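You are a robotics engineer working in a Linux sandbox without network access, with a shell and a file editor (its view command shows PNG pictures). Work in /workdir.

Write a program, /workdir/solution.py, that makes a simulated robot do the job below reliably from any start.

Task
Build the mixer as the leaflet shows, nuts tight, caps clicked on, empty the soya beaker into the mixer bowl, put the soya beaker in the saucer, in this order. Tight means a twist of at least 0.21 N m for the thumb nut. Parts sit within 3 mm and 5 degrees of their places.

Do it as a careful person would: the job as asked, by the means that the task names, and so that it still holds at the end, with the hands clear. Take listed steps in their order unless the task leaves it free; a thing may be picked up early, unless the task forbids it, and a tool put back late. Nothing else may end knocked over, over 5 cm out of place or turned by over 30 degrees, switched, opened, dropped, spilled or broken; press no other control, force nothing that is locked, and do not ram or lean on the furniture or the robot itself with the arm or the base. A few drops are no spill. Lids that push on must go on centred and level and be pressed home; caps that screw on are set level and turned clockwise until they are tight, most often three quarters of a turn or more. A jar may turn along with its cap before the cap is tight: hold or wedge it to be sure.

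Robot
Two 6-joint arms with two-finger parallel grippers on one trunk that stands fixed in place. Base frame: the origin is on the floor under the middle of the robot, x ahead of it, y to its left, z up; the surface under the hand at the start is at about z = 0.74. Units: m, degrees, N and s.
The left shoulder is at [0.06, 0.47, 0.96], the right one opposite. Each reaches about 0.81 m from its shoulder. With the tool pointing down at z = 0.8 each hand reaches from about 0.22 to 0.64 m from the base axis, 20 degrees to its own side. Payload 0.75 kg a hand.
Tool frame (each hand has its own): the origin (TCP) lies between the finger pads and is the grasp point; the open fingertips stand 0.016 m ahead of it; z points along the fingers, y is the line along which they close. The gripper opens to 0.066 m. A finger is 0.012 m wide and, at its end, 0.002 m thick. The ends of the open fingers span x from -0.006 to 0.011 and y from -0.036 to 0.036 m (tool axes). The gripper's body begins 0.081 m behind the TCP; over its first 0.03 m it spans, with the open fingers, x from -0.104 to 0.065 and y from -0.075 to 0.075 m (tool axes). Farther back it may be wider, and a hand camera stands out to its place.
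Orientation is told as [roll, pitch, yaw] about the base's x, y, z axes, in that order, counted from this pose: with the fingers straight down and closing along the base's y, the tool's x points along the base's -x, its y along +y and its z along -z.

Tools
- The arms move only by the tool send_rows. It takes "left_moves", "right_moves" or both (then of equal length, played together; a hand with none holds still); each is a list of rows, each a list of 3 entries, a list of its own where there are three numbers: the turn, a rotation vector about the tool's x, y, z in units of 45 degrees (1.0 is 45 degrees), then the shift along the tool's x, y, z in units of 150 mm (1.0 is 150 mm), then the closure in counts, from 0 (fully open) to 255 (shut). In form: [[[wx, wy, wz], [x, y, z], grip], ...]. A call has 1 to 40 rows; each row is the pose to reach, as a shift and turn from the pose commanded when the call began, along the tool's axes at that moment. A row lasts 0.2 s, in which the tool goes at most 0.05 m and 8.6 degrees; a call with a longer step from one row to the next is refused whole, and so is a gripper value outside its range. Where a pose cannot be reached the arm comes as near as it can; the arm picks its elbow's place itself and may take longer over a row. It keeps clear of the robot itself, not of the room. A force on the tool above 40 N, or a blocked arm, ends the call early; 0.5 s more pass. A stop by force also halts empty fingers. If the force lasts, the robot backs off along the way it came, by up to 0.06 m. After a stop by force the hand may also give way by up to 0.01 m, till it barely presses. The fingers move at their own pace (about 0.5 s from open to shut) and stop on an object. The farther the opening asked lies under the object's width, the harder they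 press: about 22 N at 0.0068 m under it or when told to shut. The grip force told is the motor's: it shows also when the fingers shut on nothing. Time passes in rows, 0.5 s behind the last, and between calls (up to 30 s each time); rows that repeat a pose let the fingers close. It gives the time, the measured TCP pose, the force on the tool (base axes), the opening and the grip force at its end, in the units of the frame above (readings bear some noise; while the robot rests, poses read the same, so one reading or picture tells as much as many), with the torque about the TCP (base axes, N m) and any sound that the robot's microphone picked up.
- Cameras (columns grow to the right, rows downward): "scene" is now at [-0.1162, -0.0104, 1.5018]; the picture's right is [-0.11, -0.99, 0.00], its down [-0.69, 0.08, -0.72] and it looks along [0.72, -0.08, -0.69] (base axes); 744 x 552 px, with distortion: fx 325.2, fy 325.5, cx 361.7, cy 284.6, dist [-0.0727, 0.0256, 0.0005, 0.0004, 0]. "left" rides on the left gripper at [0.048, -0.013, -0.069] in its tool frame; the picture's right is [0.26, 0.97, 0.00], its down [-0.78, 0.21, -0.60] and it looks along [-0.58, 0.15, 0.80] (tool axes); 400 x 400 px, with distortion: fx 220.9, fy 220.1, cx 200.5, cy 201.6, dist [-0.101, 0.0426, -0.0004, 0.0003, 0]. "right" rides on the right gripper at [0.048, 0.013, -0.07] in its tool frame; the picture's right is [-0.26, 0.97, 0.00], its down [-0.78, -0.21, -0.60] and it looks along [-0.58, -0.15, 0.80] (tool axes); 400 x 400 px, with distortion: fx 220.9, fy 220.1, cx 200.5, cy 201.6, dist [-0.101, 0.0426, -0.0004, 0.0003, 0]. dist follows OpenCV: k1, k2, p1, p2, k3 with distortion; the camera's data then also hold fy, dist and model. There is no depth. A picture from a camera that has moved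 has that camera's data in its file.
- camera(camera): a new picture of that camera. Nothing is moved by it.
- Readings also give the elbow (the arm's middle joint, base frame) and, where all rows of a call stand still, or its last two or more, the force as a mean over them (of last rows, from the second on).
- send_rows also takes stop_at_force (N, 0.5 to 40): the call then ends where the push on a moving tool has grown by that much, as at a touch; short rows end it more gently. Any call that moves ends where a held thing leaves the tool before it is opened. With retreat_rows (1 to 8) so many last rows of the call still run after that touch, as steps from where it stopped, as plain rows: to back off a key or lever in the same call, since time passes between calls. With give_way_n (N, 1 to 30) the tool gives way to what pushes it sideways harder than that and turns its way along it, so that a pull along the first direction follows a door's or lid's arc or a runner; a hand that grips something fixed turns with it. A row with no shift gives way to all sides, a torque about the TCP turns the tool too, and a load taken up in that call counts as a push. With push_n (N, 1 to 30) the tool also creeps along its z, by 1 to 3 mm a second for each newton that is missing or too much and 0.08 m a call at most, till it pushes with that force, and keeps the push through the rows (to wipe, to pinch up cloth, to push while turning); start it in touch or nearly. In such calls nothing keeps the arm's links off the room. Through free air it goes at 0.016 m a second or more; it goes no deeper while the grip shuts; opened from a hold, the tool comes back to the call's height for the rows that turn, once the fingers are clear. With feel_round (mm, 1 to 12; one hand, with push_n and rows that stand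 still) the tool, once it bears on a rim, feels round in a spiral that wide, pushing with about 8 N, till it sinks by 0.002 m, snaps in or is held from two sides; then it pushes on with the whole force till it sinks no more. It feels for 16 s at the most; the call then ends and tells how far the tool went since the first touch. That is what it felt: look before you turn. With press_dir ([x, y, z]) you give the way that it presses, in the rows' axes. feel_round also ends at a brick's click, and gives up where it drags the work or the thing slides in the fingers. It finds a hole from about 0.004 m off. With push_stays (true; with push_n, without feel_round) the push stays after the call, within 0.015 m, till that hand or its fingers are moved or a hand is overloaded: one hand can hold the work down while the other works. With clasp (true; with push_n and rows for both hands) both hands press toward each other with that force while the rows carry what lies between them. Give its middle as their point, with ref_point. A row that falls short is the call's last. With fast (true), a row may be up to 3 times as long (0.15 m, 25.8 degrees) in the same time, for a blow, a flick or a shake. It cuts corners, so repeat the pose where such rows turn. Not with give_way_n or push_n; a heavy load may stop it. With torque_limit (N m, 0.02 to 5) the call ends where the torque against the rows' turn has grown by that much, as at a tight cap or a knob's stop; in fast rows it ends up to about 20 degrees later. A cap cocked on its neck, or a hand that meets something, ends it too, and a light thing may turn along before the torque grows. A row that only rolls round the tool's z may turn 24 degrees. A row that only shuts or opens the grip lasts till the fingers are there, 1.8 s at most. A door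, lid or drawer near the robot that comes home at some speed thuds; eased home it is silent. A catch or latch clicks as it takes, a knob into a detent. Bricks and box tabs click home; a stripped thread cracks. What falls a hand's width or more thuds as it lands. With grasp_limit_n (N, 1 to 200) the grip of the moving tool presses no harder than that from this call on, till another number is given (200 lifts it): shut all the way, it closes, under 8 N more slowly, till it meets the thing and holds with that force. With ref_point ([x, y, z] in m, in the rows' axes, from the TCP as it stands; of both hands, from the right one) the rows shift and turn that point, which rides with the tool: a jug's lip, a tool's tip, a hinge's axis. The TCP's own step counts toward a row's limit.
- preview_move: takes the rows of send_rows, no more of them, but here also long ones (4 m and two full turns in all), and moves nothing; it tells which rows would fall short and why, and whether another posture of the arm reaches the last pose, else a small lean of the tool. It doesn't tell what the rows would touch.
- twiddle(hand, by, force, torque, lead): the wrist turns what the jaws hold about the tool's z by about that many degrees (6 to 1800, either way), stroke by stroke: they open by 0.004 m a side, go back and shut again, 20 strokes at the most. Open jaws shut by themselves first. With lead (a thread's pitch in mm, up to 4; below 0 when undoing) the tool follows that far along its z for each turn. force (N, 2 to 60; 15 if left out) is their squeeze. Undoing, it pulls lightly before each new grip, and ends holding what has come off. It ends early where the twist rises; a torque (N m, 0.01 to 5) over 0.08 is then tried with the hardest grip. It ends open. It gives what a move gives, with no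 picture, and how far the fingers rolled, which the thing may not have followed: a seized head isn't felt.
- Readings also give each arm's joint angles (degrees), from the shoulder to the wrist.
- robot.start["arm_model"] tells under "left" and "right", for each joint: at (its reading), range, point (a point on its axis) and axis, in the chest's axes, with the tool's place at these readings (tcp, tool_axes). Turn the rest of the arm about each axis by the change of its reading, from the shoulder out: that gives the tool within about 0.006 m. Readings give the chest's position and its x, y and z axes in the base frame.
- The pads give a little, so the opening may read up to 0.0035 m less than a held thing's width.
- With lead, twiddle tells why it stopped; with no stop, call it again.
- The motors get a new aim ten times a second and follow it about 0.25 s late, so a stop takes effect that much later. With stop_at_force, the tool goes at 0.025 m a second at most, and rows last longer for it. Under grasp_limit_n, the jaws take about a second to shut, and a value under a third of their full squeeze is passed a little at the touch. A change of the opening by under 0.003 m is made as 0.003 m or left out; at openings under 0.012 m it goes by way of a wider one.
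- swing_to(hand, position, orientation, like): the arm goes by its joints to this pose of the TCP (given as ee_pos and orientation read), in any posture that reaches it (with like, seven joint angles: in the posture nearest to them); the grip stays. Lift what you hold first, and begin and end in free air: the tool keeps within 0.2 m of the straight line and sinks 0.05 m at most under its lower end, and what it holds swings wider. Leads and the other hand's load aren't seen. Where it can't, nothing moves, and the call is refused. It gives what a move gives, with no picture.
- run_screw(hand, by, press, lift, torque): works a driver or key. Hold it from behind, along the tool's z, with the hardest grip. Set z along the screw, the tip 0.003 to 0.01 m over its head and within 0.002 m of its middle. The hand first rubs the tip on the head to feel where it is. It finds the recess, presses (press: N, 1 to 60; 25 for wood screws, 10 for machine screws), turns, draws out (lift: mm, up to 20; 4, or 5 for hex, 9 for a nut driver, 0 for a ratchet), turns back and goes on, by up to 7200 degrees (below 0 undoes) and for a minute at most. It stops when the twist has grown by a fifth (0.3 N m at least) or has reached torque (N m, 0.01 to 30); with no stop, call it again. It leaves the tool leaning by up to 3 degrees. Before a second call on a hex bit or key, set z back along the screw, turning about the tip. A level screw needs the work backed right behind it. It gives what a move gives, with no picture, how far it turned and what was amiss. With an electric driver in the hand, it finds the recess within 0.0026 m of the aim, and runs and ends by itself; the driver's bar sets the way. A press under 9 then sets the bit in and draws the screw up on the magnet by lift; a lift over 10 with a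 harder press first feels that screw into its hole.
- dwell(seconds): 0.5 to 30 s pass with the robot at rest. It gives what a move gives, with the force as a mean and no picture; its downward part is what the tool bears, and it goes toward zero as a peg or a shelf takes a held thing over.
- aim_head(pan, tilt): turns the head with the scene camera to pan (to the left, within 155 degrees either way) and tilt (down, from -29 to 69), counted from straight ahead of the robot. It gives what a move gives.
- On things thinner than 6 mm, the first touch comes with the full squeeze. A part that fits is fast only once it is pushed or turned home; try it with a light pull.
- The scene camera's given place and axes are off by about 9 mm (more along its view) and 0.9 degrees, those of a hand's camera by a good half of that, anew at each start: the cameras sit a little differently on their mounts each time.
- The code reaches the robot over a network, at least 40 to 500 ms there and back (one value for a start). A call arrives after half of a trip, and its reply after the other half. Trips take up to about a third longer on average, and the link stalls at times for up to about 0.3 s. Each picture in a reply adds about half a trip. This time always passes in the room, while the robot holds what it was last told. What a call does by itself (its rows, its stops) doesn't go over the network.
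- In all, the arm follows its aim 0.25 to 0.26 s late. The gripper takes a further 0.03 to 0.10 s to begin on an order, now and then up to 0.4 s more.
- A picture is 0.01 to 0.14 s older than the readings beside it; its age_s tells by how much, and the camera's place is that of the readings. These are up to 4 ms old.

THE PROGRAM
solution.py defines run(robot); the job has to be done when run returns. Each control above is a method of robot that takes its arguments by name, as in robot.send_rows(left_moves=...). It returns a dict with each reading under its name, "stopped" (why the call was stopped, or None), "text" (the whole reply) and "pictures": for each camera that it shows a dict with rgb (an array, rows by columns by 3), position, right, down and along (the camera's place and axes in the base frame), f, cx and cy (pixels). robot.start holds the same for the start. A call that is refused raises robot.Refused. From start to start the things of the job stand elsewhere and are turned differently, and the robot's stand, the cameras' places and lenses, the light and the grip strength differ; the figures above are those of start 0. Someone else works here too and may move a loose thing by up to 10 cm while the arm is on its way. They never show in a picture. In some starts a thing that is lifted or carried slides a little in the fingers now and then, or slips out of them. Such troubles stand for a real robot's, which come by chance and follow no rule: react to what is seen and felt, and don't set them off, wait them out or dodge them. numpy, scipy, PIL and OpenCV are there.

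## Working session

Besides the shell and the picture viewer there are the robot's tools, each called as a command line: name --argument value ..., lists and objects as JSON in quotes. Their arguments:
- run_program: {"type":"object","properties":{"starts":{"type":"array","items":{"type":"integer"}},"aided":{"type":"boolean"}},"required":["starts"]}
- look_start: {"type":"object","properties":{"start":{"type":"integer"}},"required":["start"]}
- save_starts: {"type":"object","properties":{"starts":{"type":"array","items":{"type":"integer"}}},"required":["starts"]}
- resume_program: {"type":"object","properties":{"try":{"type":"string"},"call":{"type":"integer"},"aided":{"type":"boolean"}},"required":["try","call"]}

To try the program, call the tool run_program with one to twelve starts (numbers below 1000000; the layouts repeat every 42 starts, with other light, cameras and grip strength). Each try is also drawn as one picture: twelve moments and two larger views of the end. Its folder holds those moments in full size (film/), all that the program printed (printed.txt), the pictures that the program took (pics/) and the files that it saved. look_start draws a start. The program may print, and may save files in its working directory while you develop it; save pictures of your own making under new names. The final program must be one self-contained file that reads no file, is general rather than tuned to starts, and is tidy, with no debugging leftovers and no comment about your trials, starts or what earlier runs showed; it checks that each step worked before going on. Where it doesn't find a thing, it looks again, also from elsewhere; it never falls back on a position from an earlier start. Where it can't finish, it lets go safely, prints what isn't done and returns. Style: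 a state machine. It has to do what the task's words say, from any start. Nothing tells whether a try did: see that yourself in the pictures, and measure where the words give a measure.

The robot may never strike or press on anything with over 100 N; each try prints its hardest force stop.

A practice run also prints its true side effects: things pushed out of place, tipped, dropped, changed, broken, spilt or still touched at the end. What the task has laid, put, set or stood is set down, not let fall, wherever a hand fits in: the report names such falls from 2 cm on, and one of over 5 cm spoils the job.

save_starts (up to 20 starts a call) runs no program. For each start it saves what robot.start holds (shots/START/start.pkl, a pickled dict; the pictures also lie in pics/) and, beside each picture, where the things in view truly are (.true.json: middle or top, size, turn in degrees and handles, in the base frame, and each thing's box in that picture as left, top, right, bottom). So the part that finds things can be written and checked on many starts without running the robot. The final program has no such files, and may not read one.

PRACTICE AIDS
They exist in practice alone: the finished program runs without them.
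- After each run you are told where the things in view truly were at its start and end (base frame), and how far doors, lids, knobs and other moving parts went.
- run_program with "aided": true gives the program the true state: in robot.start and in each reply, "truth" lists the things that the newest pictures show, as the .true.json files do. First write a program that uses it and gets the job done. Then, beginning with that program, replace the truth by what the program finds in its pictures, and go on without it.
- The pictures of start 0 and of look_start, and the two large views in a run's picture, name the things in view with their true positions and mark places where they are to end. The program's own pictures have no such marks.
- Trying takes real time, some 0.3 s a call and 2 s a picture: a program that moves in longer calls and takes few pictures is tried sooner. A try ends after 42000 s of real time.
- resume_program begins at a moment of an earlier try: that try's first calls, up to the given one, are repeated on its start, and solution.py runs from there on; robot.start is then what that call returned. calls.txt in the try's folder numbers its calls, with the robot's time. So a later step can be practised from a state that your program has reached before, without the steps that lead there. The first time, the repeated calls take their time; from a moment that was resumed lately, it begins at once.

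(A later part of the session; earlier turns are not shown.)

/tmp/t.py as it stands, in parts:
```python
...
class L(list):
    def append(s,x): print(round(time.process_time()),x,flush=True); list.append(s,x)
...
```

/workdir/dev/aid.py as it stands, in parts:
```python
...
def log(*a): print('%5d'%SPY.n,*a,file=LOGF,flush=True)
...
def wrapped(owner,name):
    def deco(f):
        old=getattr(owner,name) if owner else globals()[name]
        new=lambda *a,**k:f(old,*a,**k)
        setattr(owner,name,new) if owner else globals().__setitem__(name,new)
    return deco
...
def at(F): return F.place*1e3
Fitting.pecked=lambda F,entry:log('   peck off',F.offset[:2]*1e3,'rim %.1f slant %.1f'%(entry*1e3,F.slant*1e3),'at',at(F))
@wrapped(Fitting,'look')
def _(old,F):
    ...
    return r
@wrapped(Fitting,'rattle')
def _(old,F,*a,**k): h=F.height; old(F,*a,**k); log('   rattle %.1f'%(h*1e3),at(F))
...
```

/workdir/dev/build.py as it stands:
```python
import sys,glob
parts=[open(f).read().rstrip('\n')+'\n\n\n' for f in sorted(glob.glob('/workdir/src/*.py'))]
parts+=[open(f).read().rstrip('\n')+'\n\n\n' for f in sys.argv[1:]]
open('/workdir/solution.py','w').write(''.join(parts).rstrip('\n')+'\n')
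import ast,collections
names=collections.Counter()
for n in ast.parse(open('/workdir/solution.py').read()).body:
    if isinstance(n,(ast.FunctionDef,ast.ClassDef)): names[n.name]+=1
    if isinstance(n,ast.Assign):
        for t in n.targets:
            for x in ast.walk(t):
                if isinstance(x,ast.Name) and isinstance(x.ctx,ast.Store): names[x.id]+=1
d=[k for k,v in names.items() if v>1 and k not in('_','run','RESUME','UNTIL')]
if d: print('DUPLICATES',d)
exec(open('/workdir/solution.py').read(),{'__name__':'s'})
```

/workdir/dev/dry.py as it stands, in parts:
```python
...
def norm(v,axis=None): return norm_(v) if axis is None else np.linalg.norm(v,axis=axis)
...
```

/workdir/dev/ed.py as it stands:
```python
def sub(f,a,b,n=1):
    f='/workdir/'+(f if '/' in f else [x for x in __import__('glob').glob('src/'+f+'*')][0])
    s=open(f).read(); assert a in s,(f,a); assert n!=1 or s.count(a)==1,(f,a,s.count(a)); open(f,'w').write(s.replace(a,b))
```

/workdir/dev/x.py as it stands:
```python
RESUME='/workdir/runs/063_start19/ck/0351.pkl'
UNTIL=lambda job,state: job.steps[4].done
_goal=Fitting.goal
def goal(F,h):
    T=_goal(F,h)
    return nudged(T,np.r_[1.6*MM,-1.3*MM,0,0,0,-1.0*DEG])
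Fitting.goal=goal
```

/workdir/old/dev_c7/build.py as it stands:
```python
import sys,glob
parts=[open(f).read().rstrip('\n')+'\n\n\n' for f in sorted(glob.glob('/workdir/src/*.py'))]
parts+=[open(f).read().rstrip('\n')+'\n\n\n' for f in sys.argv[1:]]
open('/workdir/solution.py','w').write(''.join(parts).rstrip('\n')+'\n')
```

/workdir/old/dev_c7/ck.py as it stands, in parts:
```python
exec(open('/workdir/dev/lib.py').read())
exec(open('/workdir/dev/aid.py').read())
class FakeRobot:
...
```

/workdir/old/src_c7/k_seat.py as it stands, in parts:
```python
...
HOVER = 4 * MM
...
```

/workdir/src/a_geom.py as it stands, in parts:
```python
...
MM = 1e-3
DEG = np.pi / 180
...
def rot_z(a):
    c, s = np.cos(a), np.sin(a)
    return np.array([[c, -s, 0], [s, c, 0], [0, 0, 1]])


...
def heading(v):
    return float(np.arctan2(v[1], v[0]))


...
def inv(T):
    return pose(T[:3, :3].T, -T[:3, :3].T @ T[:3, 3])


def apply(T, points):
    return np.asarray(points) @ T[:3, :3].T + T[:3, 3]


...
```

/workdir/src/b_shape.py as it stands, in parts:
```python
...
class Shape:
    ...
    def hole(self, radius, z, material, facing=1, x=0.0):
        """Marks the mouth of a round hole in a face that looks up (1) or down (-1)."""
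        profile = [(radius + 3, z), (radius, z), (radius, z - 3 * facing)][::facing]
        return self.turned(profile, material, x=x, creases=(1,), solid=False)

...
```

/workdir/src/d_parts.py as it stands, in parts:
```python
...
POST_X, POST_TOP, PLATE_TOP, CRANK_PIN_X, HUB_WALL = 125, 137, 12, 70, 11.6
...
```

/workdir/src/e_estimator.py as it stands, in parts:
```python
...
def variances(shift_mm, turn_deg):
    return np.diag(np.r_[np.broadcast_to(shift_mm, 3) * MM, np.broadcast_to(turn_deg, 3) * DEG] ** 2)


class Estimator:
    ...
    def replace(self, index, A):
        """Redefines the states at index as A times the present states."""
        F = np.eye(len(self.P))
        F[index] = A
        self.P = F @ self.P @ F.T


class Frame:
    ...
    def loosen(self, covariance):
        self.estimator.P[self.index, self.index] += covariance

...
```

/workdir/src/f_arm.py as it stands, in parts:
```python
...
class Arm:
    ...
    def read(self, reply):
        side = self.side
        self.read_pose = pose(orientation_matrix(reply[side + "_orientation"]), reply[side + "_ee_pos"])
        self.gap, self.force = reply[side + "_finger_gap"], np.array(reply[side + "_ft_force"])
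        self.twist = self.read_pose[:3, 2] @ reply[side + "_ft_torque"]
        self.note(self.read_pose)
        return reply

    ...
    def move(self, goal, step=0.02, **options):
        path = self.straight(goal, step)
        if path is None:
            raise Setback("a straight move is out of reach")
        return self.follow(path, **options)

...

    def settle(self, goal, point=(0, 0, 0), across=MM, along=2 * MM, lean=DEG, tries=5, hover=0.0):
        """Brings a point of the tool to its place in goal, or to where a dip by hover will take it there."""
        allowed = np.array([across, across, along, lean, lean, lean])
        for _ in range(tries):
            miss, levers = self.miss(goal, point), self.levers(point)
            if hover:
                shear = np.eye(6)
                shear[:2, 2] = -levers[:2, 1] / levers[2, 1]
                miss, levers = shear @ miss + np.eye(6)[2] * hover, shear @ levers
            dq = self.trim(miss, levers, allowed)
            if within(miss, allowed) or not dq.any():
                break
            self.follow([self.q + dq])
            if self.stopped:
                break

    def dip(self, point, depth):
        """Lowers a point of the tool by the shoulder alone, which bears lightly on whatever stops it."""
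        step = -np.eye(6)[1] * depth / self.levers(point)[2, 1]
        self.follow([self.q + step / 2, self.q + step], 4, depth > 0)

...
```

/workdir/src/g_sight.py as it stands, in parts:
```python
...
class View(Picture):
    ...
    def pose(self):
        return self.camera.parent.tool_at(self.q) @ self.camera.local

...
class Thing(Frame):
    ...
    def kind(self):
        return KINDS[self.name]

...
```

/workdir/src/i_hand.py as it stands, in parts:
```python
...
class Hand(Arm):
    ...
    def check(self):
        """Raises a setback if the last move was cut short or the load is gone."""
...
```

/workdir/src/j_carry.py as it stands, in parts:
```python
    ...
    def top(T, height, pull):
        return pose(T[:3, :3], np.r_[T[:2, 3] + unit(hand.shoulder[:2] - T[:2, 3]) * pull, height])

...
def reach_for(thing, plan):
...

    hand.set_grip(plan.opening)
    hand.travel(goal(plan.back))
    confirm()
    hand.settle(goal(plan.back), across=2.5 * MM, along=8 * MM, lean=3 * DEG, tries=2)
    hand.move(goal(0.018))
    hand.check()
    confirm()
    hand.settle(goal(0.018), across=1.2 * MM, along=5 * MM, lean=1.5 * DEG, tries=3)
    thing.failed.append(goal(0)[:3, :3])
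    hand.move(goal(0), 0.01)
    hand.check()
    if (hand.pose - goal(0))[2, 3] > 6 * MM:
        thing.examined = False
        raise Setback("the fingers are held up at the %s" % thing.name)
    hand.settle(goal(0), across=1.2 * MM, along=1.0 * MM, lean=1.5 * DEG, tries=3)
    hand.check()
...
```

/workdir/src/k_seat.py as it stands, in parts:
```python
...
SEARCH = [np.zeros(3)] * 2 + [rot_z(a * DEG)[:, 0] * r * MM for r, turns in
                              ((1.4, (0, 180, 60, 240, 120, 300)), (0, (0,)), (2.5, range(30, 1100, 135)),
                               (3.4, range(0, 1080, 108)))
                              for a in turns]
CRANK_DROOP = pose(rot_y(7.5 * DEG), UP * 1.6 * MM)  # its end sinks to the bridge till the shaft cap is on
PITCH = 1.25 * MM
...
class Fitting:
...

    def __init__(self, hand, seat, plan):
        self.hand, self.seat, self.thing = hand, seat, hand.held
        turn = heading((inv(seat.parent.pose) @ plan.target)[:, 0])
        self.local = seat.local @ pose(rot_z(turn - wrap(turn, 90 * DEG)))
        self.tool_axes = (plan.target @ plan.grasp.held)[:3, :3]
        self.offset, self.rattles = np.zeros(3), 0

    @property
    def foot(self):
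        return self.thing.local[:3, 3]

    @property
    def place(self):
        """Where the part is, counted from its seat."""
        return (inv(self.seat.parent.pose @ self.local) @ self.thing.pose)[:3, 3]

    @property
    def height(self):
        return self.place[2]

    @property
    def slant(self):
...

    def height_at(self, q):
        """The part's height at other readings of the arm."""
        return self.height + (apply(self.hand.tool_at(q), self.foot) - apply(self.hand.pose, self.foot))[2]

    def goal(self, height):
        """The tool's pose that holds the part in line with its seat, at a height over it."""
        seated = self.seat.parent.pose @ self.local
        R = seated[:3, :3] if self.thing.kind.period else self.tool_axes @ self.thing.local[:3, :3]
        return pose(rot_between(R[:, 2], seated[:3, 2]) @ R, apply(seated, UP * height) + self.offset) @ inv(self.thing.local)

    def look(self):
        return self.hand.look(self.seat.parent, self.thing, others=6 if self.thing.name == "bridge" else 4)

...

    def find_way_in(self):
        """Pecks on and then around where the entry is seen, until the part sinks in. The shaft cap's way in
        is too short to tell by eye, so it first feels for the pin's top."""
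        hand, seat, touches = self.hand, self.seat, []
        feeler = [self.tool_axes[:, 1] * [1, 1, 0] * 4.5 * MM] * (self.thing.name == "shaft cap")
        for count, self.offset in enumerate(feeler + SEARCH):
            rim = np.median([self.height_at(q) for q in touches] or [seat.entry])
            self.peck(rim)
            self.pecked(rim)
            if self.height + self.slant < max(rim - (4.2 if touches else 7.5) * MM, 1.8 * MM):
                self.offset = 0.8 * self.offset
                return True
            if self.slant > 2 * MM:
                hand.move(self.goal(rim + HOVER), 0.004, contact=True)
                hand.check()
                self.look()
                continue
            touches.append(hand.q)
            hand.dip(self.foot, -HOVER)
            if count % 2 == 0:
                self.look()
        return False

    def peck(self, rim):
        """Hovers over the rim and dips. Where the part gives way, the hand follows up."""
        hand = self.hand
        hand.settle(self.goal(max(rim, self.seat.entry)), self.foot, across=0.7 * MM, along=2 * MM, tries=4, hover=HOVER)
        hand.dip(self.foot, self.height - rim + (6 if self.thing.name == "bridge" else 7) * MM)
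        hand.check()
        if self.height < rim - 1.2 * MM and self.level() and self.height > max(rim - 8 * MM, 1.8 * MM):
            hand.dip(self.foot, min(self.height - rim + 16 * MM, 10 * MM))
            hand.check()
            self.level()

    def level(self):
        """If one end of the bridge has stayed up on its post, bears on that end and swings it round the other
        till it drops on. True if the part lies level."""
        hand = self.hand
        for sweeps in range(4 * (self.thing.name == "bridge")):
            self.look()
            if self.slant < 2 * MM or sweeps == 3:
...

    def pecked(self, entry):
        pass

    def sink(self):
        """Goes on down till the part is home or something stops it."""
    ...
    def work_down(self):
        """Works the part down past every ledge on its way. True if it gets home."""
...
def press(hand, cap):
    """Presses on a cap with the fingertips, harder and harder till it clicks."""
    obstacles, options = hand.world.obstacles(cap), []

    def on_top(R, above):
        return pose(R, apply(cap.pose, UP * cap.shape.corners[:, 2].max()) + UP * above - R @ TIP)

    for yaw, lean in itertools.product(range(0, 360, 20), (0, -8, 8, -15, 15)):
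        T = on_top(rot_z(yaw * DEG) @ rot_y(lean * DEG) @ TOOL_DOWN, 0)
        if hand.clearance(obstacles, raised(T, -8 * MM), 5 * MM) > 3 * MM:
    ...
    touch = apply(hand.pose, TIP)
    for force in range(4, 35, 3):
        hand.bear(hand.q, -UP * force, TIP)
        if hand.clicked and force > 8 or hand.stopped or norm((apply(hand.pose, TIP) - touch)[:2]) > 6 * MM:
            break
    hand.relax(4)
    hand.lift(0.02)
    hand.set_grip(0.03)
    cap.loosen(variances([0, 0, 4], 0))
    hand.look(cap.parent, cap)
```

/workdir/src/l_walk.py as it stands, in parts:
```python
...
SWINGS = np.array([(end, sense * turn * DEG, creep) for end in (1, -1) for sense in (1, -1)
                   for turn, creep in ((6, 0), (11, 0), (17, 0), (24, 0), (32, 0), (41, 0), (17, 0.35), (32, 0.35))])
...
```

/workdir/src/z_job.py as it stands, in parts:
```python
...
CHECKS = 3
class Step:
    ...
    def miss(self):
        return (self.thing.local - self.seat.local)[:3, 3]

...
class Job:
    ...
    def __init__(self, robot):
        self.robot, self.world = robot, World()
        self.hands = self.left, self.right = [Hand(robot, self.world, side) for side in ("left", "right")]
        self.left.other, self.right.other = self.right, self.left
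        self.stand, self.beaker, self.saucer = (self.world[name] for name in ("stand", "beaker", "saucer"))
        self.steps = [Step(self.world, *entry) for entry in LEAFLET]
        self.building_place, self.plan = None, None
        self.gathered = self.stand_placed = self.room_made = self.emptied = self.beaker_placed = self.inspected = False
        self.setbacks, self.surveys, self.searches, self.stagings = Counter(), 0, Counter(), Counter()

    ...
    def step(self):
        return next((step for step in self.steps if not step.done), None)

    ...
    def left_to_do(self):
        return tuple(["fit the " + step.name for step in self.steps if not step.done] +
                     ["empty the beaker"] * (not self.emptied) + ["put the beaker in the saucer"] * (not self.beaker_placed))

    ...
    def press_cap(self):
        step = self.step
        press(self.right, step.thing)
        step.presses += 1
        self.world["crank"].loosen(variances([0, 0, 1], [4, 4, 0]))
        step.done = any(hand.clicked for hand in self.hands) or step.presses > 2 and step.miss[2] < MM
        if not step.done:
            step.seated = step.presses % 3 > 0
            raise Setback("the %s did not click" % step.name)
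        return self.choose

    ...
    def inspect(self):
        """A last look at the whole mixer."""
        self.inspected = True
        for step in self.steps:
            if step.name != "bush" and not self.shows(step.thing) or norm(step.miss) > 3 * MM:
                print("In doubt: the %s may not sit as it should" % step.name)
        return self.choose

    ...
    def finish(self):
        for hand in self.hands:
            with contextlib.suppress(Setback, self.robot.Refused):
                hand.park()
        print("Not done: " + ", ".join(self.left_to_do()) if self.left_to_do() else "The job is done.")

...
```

```bash
cd /workdir && cat > /tmp/e.py <<'E'
exec(open('dev/ed.py').read())
s=open('src/k_seat.py').read()
a=s.index('    def find_way_in(self):'); b=s.index('    def pecked(self')
s=s[:a]+'''    def find_way_in(self):
        """Pecks on and then around where the entry is seen, until the part sinks in. The shaft cap's way in
        is too short to tell by eye, so it first feels for the pin's top."""
        feeler = [self.tool_axes[:, 1] * [1, 1, 0] * 4.5 * MM] * (self.thing.name == "shaft cap")
        search, middle, touches, swings = iter(feeler + SEARCH), np.zeros(3), [], iter(SWINGS)
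        for count in range(len(SEARCH)):
            self.offset = middle + next(search)
            rim = np.median([self.height_at(q) for q in touches] or [self.seat.entry])
            self.peck(rim)
            self.pecked(rim)
            if self.height > max(rim - (4.2 if touches else 7.5) * MM, 1.8 * MM):
                touches.append(self.hand.q)
                self.hand.dip(self.foot, -HOVER)
                if count % 2 == 0:
                    self.look()
                continue
            self.offset = middle + 0.8 * (self.offset - middle)
            if self.thing.name == "bridge":
                self.sink()
            if self.thing.name != "bridge" or self.height < ON_BOTH_POSTS:
                return True
            search, middle = iter(SEARCH), self.back_out(next(swings, 0))
        return False

    def peck(self, rim):
        """Hovers over the rim and dips. Where the part gives way, the hand follows up."""
        hand, turn = self.hand, 0.2 * DEG if self.thing.name == "bridge" else DEG
        hand.settle(self.goal(max(rim, self.seat.entry)), self.foot, across=0.7 * MM, turn=turn, tries=4, hover=HOVER)
        hand.dip(self.foot, self.height - rim + 7 * MM)
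        hand.check()
        if max(rim - 8 * MM, 1.8 * MM) < self.height < rim - 1.2 * MM:
            hand.dip(self.foot, min(self.height - rim + 16 * MM, 10 * MM))
            hand.check()

    def back_out(self, swing):
        """Lifts the bridge off the one post that it has found. Returns the offset at which it finds that post
        again when it is swung by an angle."""
        self.thing.loosen(variances(0, [0, 3, 1]))
        self.look()
        seated = self.seat.parent.pose @ self.local
        end = min(np.outer([1, -1], [POST_X * MM, 0, 0]), key=lambda end: apply(self.thing.pose, end)[2])
        found = apply(self.thing.pose, end) - seated[:3, 3]
        self.hand.move(self.goal(self.seat.entry + HOVER + 2 * MM), 0.004, contact=True)
        self.hand.check()
        self.thing.loosen(variances(0, [0, 1.5, 1]))
        self.look()
        self.swing = swing
        return (found - rot_z(swing) @ seated[:3, :3] @ end) * [1, 1, 0]

'''+s[b:]
a=s.index('    @property\n    def slant'); b=s.index('    def height_at')
s=s[:a]+'''    @property
    def engaged(self):
        """Whether the part is already on its pin or in its hole."""
        deep = ON_BOTH_POSTS if self.thing.name == "bridge" else self.seat.entry - 3 * MM
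        return norm(self.place[:2]) < 4 * MM and self.height < deep

'''+s[b:]
open('src/k_seat.py','w').write(s)
sub('k_seat','''            self.level()
''','')
sub('k_seat','self.offset, self.rattles = np.zeros(3), 0','self.offset, self.swing, self.rattles = np.zeros(3), 0.0, 0')
sub('k_seat','R = seated[:3, :3] if self.thing.kind.period else','R = rot_z(self.swing) @ seated[:3, :3] if self.thing.kind.period else')
sub('k_seat','CRANK_DROOP =','''SWINGS = np.radians([0, 0.55, -0.55, 1.1, -1.1])
ON_BOTH_POSTS = 12 * MM  # with one end up on its post, the bridge stays higher than this
CRANK_DROOP =''')
sub('f_arm','lean=DEG, tries=5','lean=DEG, turn=DEG, tries=5')
sub('f_arm','along, lean, lean, lean])','along, lean, lean, turn])')
sub('j_carry','lean=1.5 * DEG, tries=3','lean=1.5 * DEG, turn=1.5 * DEG, tries=3')
s=open('dev/aid.py').read()
a=s.index("@wrapped(Fitting,'look')"); b=s.index("@wrapped(Fitting,'rattle')")
s=s[:a]+'''@wrapped(Fitting,'back_out')
def _(old,F,s):
    a=at(F); r=old(F,s); log('    back out from',a,'to',at(F),'middle',r*1e3); return r
'''+s[b:]
s=s.replace("'rim %.1f slant %.1f'%(entry*1e3,F.slant*1e3)","'rim %.1f yaw %.1f'%(entry*1e3,heading((inv(F.seat.parent.pose@F.local)@F.thing.pose)[:,0])/DEG*bool(F.thing.kind.period))")
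open('dev/aid.py','w').write(s)
E
python /tmp/e.py; grep -n "lean=" src/*.py | grep settle; python dev/build.py dev/aid.py dev/x.py
```

```text
src/f_arm.py:266:    def settle(self, goal, point=(0, 0, 0), across=MM, along=2 * MM, lean=DEG, turn=DEG, tries=5, hover=0.0):
src/j_carry.py:202:    hand.settle(goal(plan.back), across=2.5 * MM, along=8 * MM, lean=3 * DEG, tries=2)
src/j_carry.py:206:    hand.settle(goal(0.018), across=1.2 * MM, along=5 * MM, lean=1.5 * DEG, tries=3)
src/j_carry.py:213:    hand.settle(goal(0), across=1.2 * MM, along=1.0 * MM, lean=1.5 * DEG, tries=3)
src/j_carry.py:258:    hand.settle(goal(0), foot, across=2 * MM, along=3 * MM, lean=1.5 * DEG, tries=3, hover=HOVER + 2 * MM)
src/l_walk.py:153:    hand.settle(stand.pose @ local, across=2 * MM, along=3 * MM, lean=2 * DEG, tries=2)
src/m_pour.py:80:        hand.settle(T, across=3 * MM, along=3 * MM, lean=3 * DEG, tries=1)
DUPLICATES ['SWINGS']Traceback (most recent call last):
  File "/tmp/e.py", line 72, in <module>
    sub('j_carry','lean=1.5 * DEG, tries=3','lean=1.5 * DEG, turn=1.5 * DEG, tries=3')
    ~~~^^^^^^^^^^^^^^^^^^^^^^^^^^^^^^^^^^^^^^^^^^^^^^^^^^^^^^^^^^^^^^^^^^^^^^^^^^^^^^^
  File "<string>", line 3, in sub
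AssertionError: ('/workdir/src/j_carry.py', 'lean=1.5 * DEG, tries=3', 3)
```

resume_program --try "063_start19" --call 351 --aided true

```text
start 19: the program ran to its end; ended at 737 s after 14 calls; force stops 0; side effects: sm bridge is still touched; picture: runs/066_start19/film.png
truly, at the start (base frame, m): mixer stand middle [0.474, -0.086, 0.808], turned 172.0 degrees; mixer bowl middle [0.485, 0.165, 0.776], turned 48.0 degrees; mixer paddle middle [0.595, -0.303, 0.807], turned -90.0 degrees; mixer bridge middle [0.257, -0.054, 0.745], turned -79.0 degrees; long sleeve middle [0.319, -0.278, 0.795], turned -73.0 degrees; long sleeve middle [0.336, -0.335, 0.795], turned -73.0 degrees; shaft bush middle [0.436, -0.494, 0.75], turned -52.0 degrees; mixer crank middle [0.507, -0.449, 0.757], turned -108.0 degrees; thumb nut middle [0.272, -0.386, 0.755], turned 103.0 degrees; thumb nut middle [0.467, -0.238, 0.747], turned 83.0 degrees; shaft cap middle [0.452, -0.416, 0.748], turned -88.0 degrees; crank cap middle [0.352, -0.244, 0.755], turned -32.0 degrees; soya beaker middle [0.294, 0.141, 0.783], turned -90.0 degrees; saucer top [0.315, 0.362, 0.744], turned -74.0 degrees; saucer middle [0.315, 0.362, 0.746], turned -74.0 degrees; peg board middle [0.314, -0.358, 0.753], turned -73.0 degrees
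truly, at the end (base frame, m): mixer stand middle [0.437, -0.155, 0.808], turned 141.0 degrees; mixer bowl middle [0.436, -0.154, 0.79], turned 42.0 degrees; mixer paddle middle [0.437, -0.154, 0.825], turned -38.0 degrees; mixer bridge middle [0.423, -0.18, 0.925], turned 140.0 degrees; long sleeve middle [0.34, -0.077, 0.801], turned -33.0 degrees; shaft bush middle [0.436, -0.494, 0.75], turned -52.0 degrees; mixer crank middle [0.507, -0.449, 0.757], turned -108.0 degrees; thumb nut middle [0.272, -0.386, 0.755], turned 103.0 degrees; thumb nut middle [0.444, -0.334, 0.747], turned 69.0 degrees; shaft cap middle [0.452, -0.416, 0.748], turned -88.0 degrees; crank cap middle [0.563, -0.488, 0.751], turned 150.0 degrees; soya beaker middle [0.294, 0.141, 0.783], turned -90.0 degrees; saucer top [0.315, 0.362, 0.744], turned -74.0 degrees; peg board middle [0.313, -0.358, 0.753], turned -73.0 degrees; saucer middle [0.315, 0.362, 0.746], turned -74.0 degrees; leaflet middle [0.766, -0.059, 0.873], turned -90.0 degrees
CRASH
```

```bash
cd /workdir && cut -c1-140 runs/066_start19/dev.log | tail -n +4
```

```text
  362 == fit (fit the bridge) t 726
  365 Traceback (most recent call last):
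  File "solution.py", line 3323, in run
    try: state=state()
               ~~~~~^^
  File "solution.py", line 2993, in fit
    fitting.approach()
    ~~~~~~~~~~~~~~~~^^
  File "solution.py", line 2256, in approach
    self.look()
    ~~~~~~~~~^^
  File "solution.py", line 3258, in <lambda>
    new=lambda *a,**k:f(old,*a,**k)
                      ~^^^^^^^^^^^^
  File "solution.py", line 3294, in _
    if F.slant>1.5*MM: log('    slant %.1f'%(F.slant*1e3),at(F))
       ^^^^^^^
AttributeError: 'Fitting' object has no attribute 'slant'. Did you mean: 'seat'?

  365 stand [ 432.9 -155.9  140.9] t 737 setbacks 0
```

```bash
cd /workdir && cat > /tmp/e.py <<'E'
exec(open('dev/ed.py').read())
sub('f_arm','lean=DEG, turn=DEG, tries=5','lean=DEG, turn=None, tries=5')
sub('f_arm','along, lean, lean, turn])','along, lean, lean, turn or lean])')
sub('k_seat','SWINGS','BRIDGE_TURNS',2)
s=open('dev/aid.py').read()
a=s.index("@wrapped(Fitting,'look')"); b=s.index("@wrapped(Fitting,'rattle')")
s=s[:a]+'''@wrapped(Fitting,'back_out')
def _(old,F,s):
    a=at(F); r=old(F,s); log('    back out from',a,'to',at(F),'middle',r*1e3); return r
'''+s[b:]
s=s.replace("'rim %.1f slant %.1f'%(entry*1e3,F.slant*1e3)","'rim %.1f yaw %.1f'%(entry*1e3,heading((inv(F.seat.parent.pose@F.local)@F.thing.pose)[:,0])/DEG*bool(F.thing.kind.period))")
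open('dev/aid.py','w').write(s)
E
python /tmp/e.py && python dev/build.py dev/aid.py dev/x.py
```

```text
(no output)
```

resume_program --try "063_start19" --call 351 --aided true

```text
start 19: the program ran to its end; ended at 849 s after 81 calls; force stops 0; side effects: none; picture: runs/067_start19/film.png
truly, at the start (base frame, m): mixer stand middle [0.474, -0.086, 0.808], turned 172.0 degrees; mixer bowl middle [0.485, 0.165, 0.776], turned 48.0 degrees; mixer paddle middle [0.595, -0.303, 0.807], turned -90.0 degrees; mixer bridge middle [0.257, -0.054, 0.745], turned -79.0 degrees; long sleeve middle [0.319, -0.278, 0.795], turned -73.0 degrees; long sleeve middle [0.336, -0.335, 0.795], turned -73.0 degrees; shaft bush middle [0.436, -0.494, 0.75], turned -52.0 degrees; mixer crank middle [0.507, -0.449, 0.757], turned -108.0 degrees; thumb nut middle [0.272, -0.386, 0.755], turned 103.0 degrees; thumb nut middle [0.467, -0.238, 0.747], turned 83.0 degrees; shaft cap middle [0.452, -0.416, 0.748], turned -88.0 degrees; crank cap middle [0.352, -0.244, 0.755], turned -32.0 degrees; soya beaker middle [0.294, 0.141, 0.783], turned -90.0 degrees; saucer top [0.315, 0.362, 0.744], turned -74.0 degrees; saucer middle [0.315, 0.362, 0.746], turned -74.0 degrees; peg board middle [0.314, -0.358, 0.753], turned -73.0 degrees
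truly, at the end (base frame, m): mixer stand middle [0.437, -0.155, 0.808], turned 141.0 degrees; mixer bowl middle [0.436, -0.154, 0.79], turned 42.0 degrees; mixer paddle middle [0.437, -0.154, 0.825], turned -38.0 degrees; mixer bridge middle [0.438, -0.155, 0.854], turned 141.0 degrees; long sleeve middle [0.534, -0.234, 0.801], turned -75.0 degrees; long sleeve middle [0.34, -0.077, 0.801], turned -33.0 degrees; shaft bush middle [0.436, -0.494, 0.75], turned -52.0 degrees; mixer crank middle [0.507, -0.449, 0.757], turned -108.0 degrees; thumb nut middle [0.272, -0.386, 0.755], turned 103.0 degrees; thumb nut middle [0.444, -0.334, 0.747], turned 69.0 degrees; shaft cap middle [0.452, -0.416, 0.748], turned -88.0 degrees; crank cap middle [0.563, -0.488, 0.751], turned 150.0 degrees; soya beaker middle [0.294, 0.141, 0.783], turned -90.0 degrees; saucer top [0.315, 0.362, 0.744], turned -74.0 degrees; peg board middle [0.313, -0.358, 0.753], turned -73.0 degrees; saucer middle [0.315, 0.362, 0.746], turned -74.0 degrees
```

```bash
cd /workdir && cut -c1-140 runs/067_start19/dev.log | tail -n +4
```

```text
  362 == fit (fit the bridge) t 726
  374    look stand:None 0.00
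  378    peck off [0. 0.] rim 28.0 yaw -1.1 at [ 2.  -0.8 19.7]
  383    look stand:None 0.00
  385     back out from [ 2.2  3.3 13.4] to [ 1.3  2.5 31.6] middle [ 0. -0.  0.]
  391    peck off [ 0. -0.] rim 28.0 yaw -1.1 at [ 1.7 -1.5 19.3]
  398     back out from [ 2.4  2.2 14.1] to [ 1.2  1.9 32.7] middle [-0.2 -0.7  0. ]
  400    peck off [-0.2 -0.7] rim 28.0 yaw -0.7 at [ 2.5 -0.6 27.6]
  407    peck off [-0.2 -0.7] rim 27.8 yaw -0.2 at [ 1.4  0.4 28. ]
  412    peck off [ 1.2 -0.7] rim 27.9 yaw -0.5 at [ 3.2  0.4 27.9]
  420    peck off [-1.6 -0.7] rim 28.0 yaw -0.1 at [ 1.2 -3.3 18.1]
  428    let go at [ 1.8 -2.   0.3] seen True [-1.   0.2  0.3]
  428 == check_seat (fit the bridge) t 842
  432 stand [ 432.9 -155.3  140.9] t 848 setbacks 0
```

```bash
cd /workdir && cat > /tmp/e.py <<'E'
exec(open('dev/ed.py').read())
sub('k_seat','''            if self.thing.name == "bridge":
                self.sink()
            if self.thing.name != "bridge" or self.height < ON_BOTH_POSTS:
                return True
''','''            if self.thing.name != "bridge" or self.on_both_posts():
                return True
''')
sub('k_seat','''    def back_out(self, swing):''','''    def on_both_posts(self):
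        """Whether the bridge goes on down. With one end up on its post, it stops half way."""
        self.sink()
        if self.height < 0.43 * self.seat.entry:
            self.work_down()
        return self.engaged

    def back_out(self, swing):''')
sub('k_seat','''        deep = ON_BOTH_POSTS if self.thing.name == "bridge" else self.seat.entry - 3 * MM
        return norm(self.place[:2]) < 4 * MM and self.height < deep
''','''        if self.thing.name == "bridge":
            return self.height < 0.3 * self.seat.entry
        return norm(self.place[:2]) < 4 * MM and self.height < self.seat.entry - 3 * MM
''')
sub('k_seat','''ON_BOTH_POSTS = 12 * MM  # with one end up on its post, the bridge stays higher than this
''','')
E
python /tmp/e.py
cat > dev/x.py <<'E'
RESUME='/workdir/runs/063_start4/ck/0787.pkl'
UNTIL=lambda job,state: job.steps[-1].done
E
python dev/build.py dev/aid.py dev/x.py
```

```text
(no output)
```

resume_program --try "063_start4" --call 787 --aided true

```text
start 4: the program ran to its end; ended at 1914 s after 68 calls; force stops 0; side effects: none; picture: runs/068_start4/film.png
truly, at the start (base frame, m): mixer stand middle [0.462, -0.037, 0.808], turned -177.0 degrees; mixer bowl middle [0.538, 0.262, 0.776], turned -153.0 degrees; mixer paddle middle [0.55, -0.383, 0.807], turned -134.0 degrees; mixer bridge middle [0.249, -0.06, 0.745], turned -93.0 degrees; long sleeve middle [0.307, -0.312, 0.795], turned -78.0 degrees; long sleeve middle [0.32, -0.371, 0.795], turned -78.0 degrees; shaft bush middle [0.368, -0.602, 0.75], turned 89.0 degrees; mixer crank middle [0.539, -0.554, 0.757], turned 1.0 degrees; thumb nut middle [0.344, -0.174, 0.747], turned 125.0 degrees; thumb nut middle [0.44, -0.236, 0.747],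 turned 28.0 degrees; shaft cap middle [0.398, -0.438, 0.748], turned 29.0 degrees; crank cap middle [0.313, -0.412, 0.759], turned 52.0 degrees; soya beaker middle [0.339, 0.101, 0.783], turned 14.0 degrees; saucer top [0.298, 0.249, 0.744], turned -78.0 degrees; peg board middle [0.296, -0.391, 0.753], turned -78.0 degrees; saucer middle [0.298, 0.249, 0.746], turned -78.0 degrees
truly, at the end (base frame, m): mixer stand middle [0.416, -0.127, 0.808], turned 144.0 degrees; mixer bowl middle [0.417, -0.126, 0.79], turned 153.0 degrees; mixer paddle middle [0.417, -0.126, 0.825], turned -130.0 degrees; mixer bridge middle [0.416, -0.127, 0.854], turned -37.0 degrees; long sleeve middle [0.516, -0.201, 0.801], turned -88.0 degrees; long sleeve middle [0.315, -0.053, 0.801], turned -43.0 degrees; shaft bush middle [0.417, -0.126, 0.859], turned 168.0 degrees; mixer crank middle [0.443, -0.148, 0.885], turned -40.0 degrees; thumb nut middle [0.316, -0.053, 0.866], turned 117.0 degrees; thumb nut middle [0.517, -0.201, 0.866], turned -51.0 degrees; shaft cap middle [0.417, -0.126, 0.889], turned 161.0 degrees; crank cap middle [0.471, -0.171, 0.898], turned -97.0 degrees; soya beaker middle [0.339, 0.101, 0.783], turned 14.0 degrees; saucer top [0.298, 0.249, 0.744], turned -78.0 degrees; leaflet middle [0.754, -0.095, 0.873], turned -90.0 degrees; peg board middle [0.294, -0.393, 0.753], turned -77.0 degrees
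```

```bash
cd /workdir && cut -c1-140 runs/068_start4/dev.log | tail -n +4
```

```text
  805    gap 16.6 in hand [-0.9 -0.5  1.9] turn [0.1 2.1 0.3]
  805 == fit (fit the shaft cap) t 1812
  817    peck off [ 4.5 -0.5] rim 11.0 yaw 0.0 at [1.1 4.6 8.5]
  822    peck off [0. 0.] rim 8.1 yaw 0.0 at [-1.3  0.4  8.3]
  825    peck off [0. 0.] rim 8.2 yaw 0.0 at [0.4 0.1 8.6]
  830    peck off [1.4 0. ] rim 7.9 yaw 0.0 at [-0.1 -0.5 -0.2]
  835    look paddle:False 0.47
  835    let go at [-1.2  1.4  0.2] seen False [ 0.6 -0.5 -0.5]
  835 == check_seat (fit the shaft cap) t 1874
  839 == press_cap (fit the shaft cap) t 1883
  849     bear [-0. -0. -4.] at [ 416.1 -129.6  899. ] read [ 4.8  5.7 16.8] gap 5.2
  850     bear [-0. -0. -7.] at [ 415.9 -129.6  898.9] read [-3.6 -3.6 16. ] gap 5.2
  851    ++ {'heard': 'snap'}
  851     bear [ -0.  -0. -10.] at [ 415.  -130.   898.1] read [-4.8 -3.2 18. ] gap 5.2
  855 stand [ 413.9 -131.8  142.9] t 1913 setbacks 1
```

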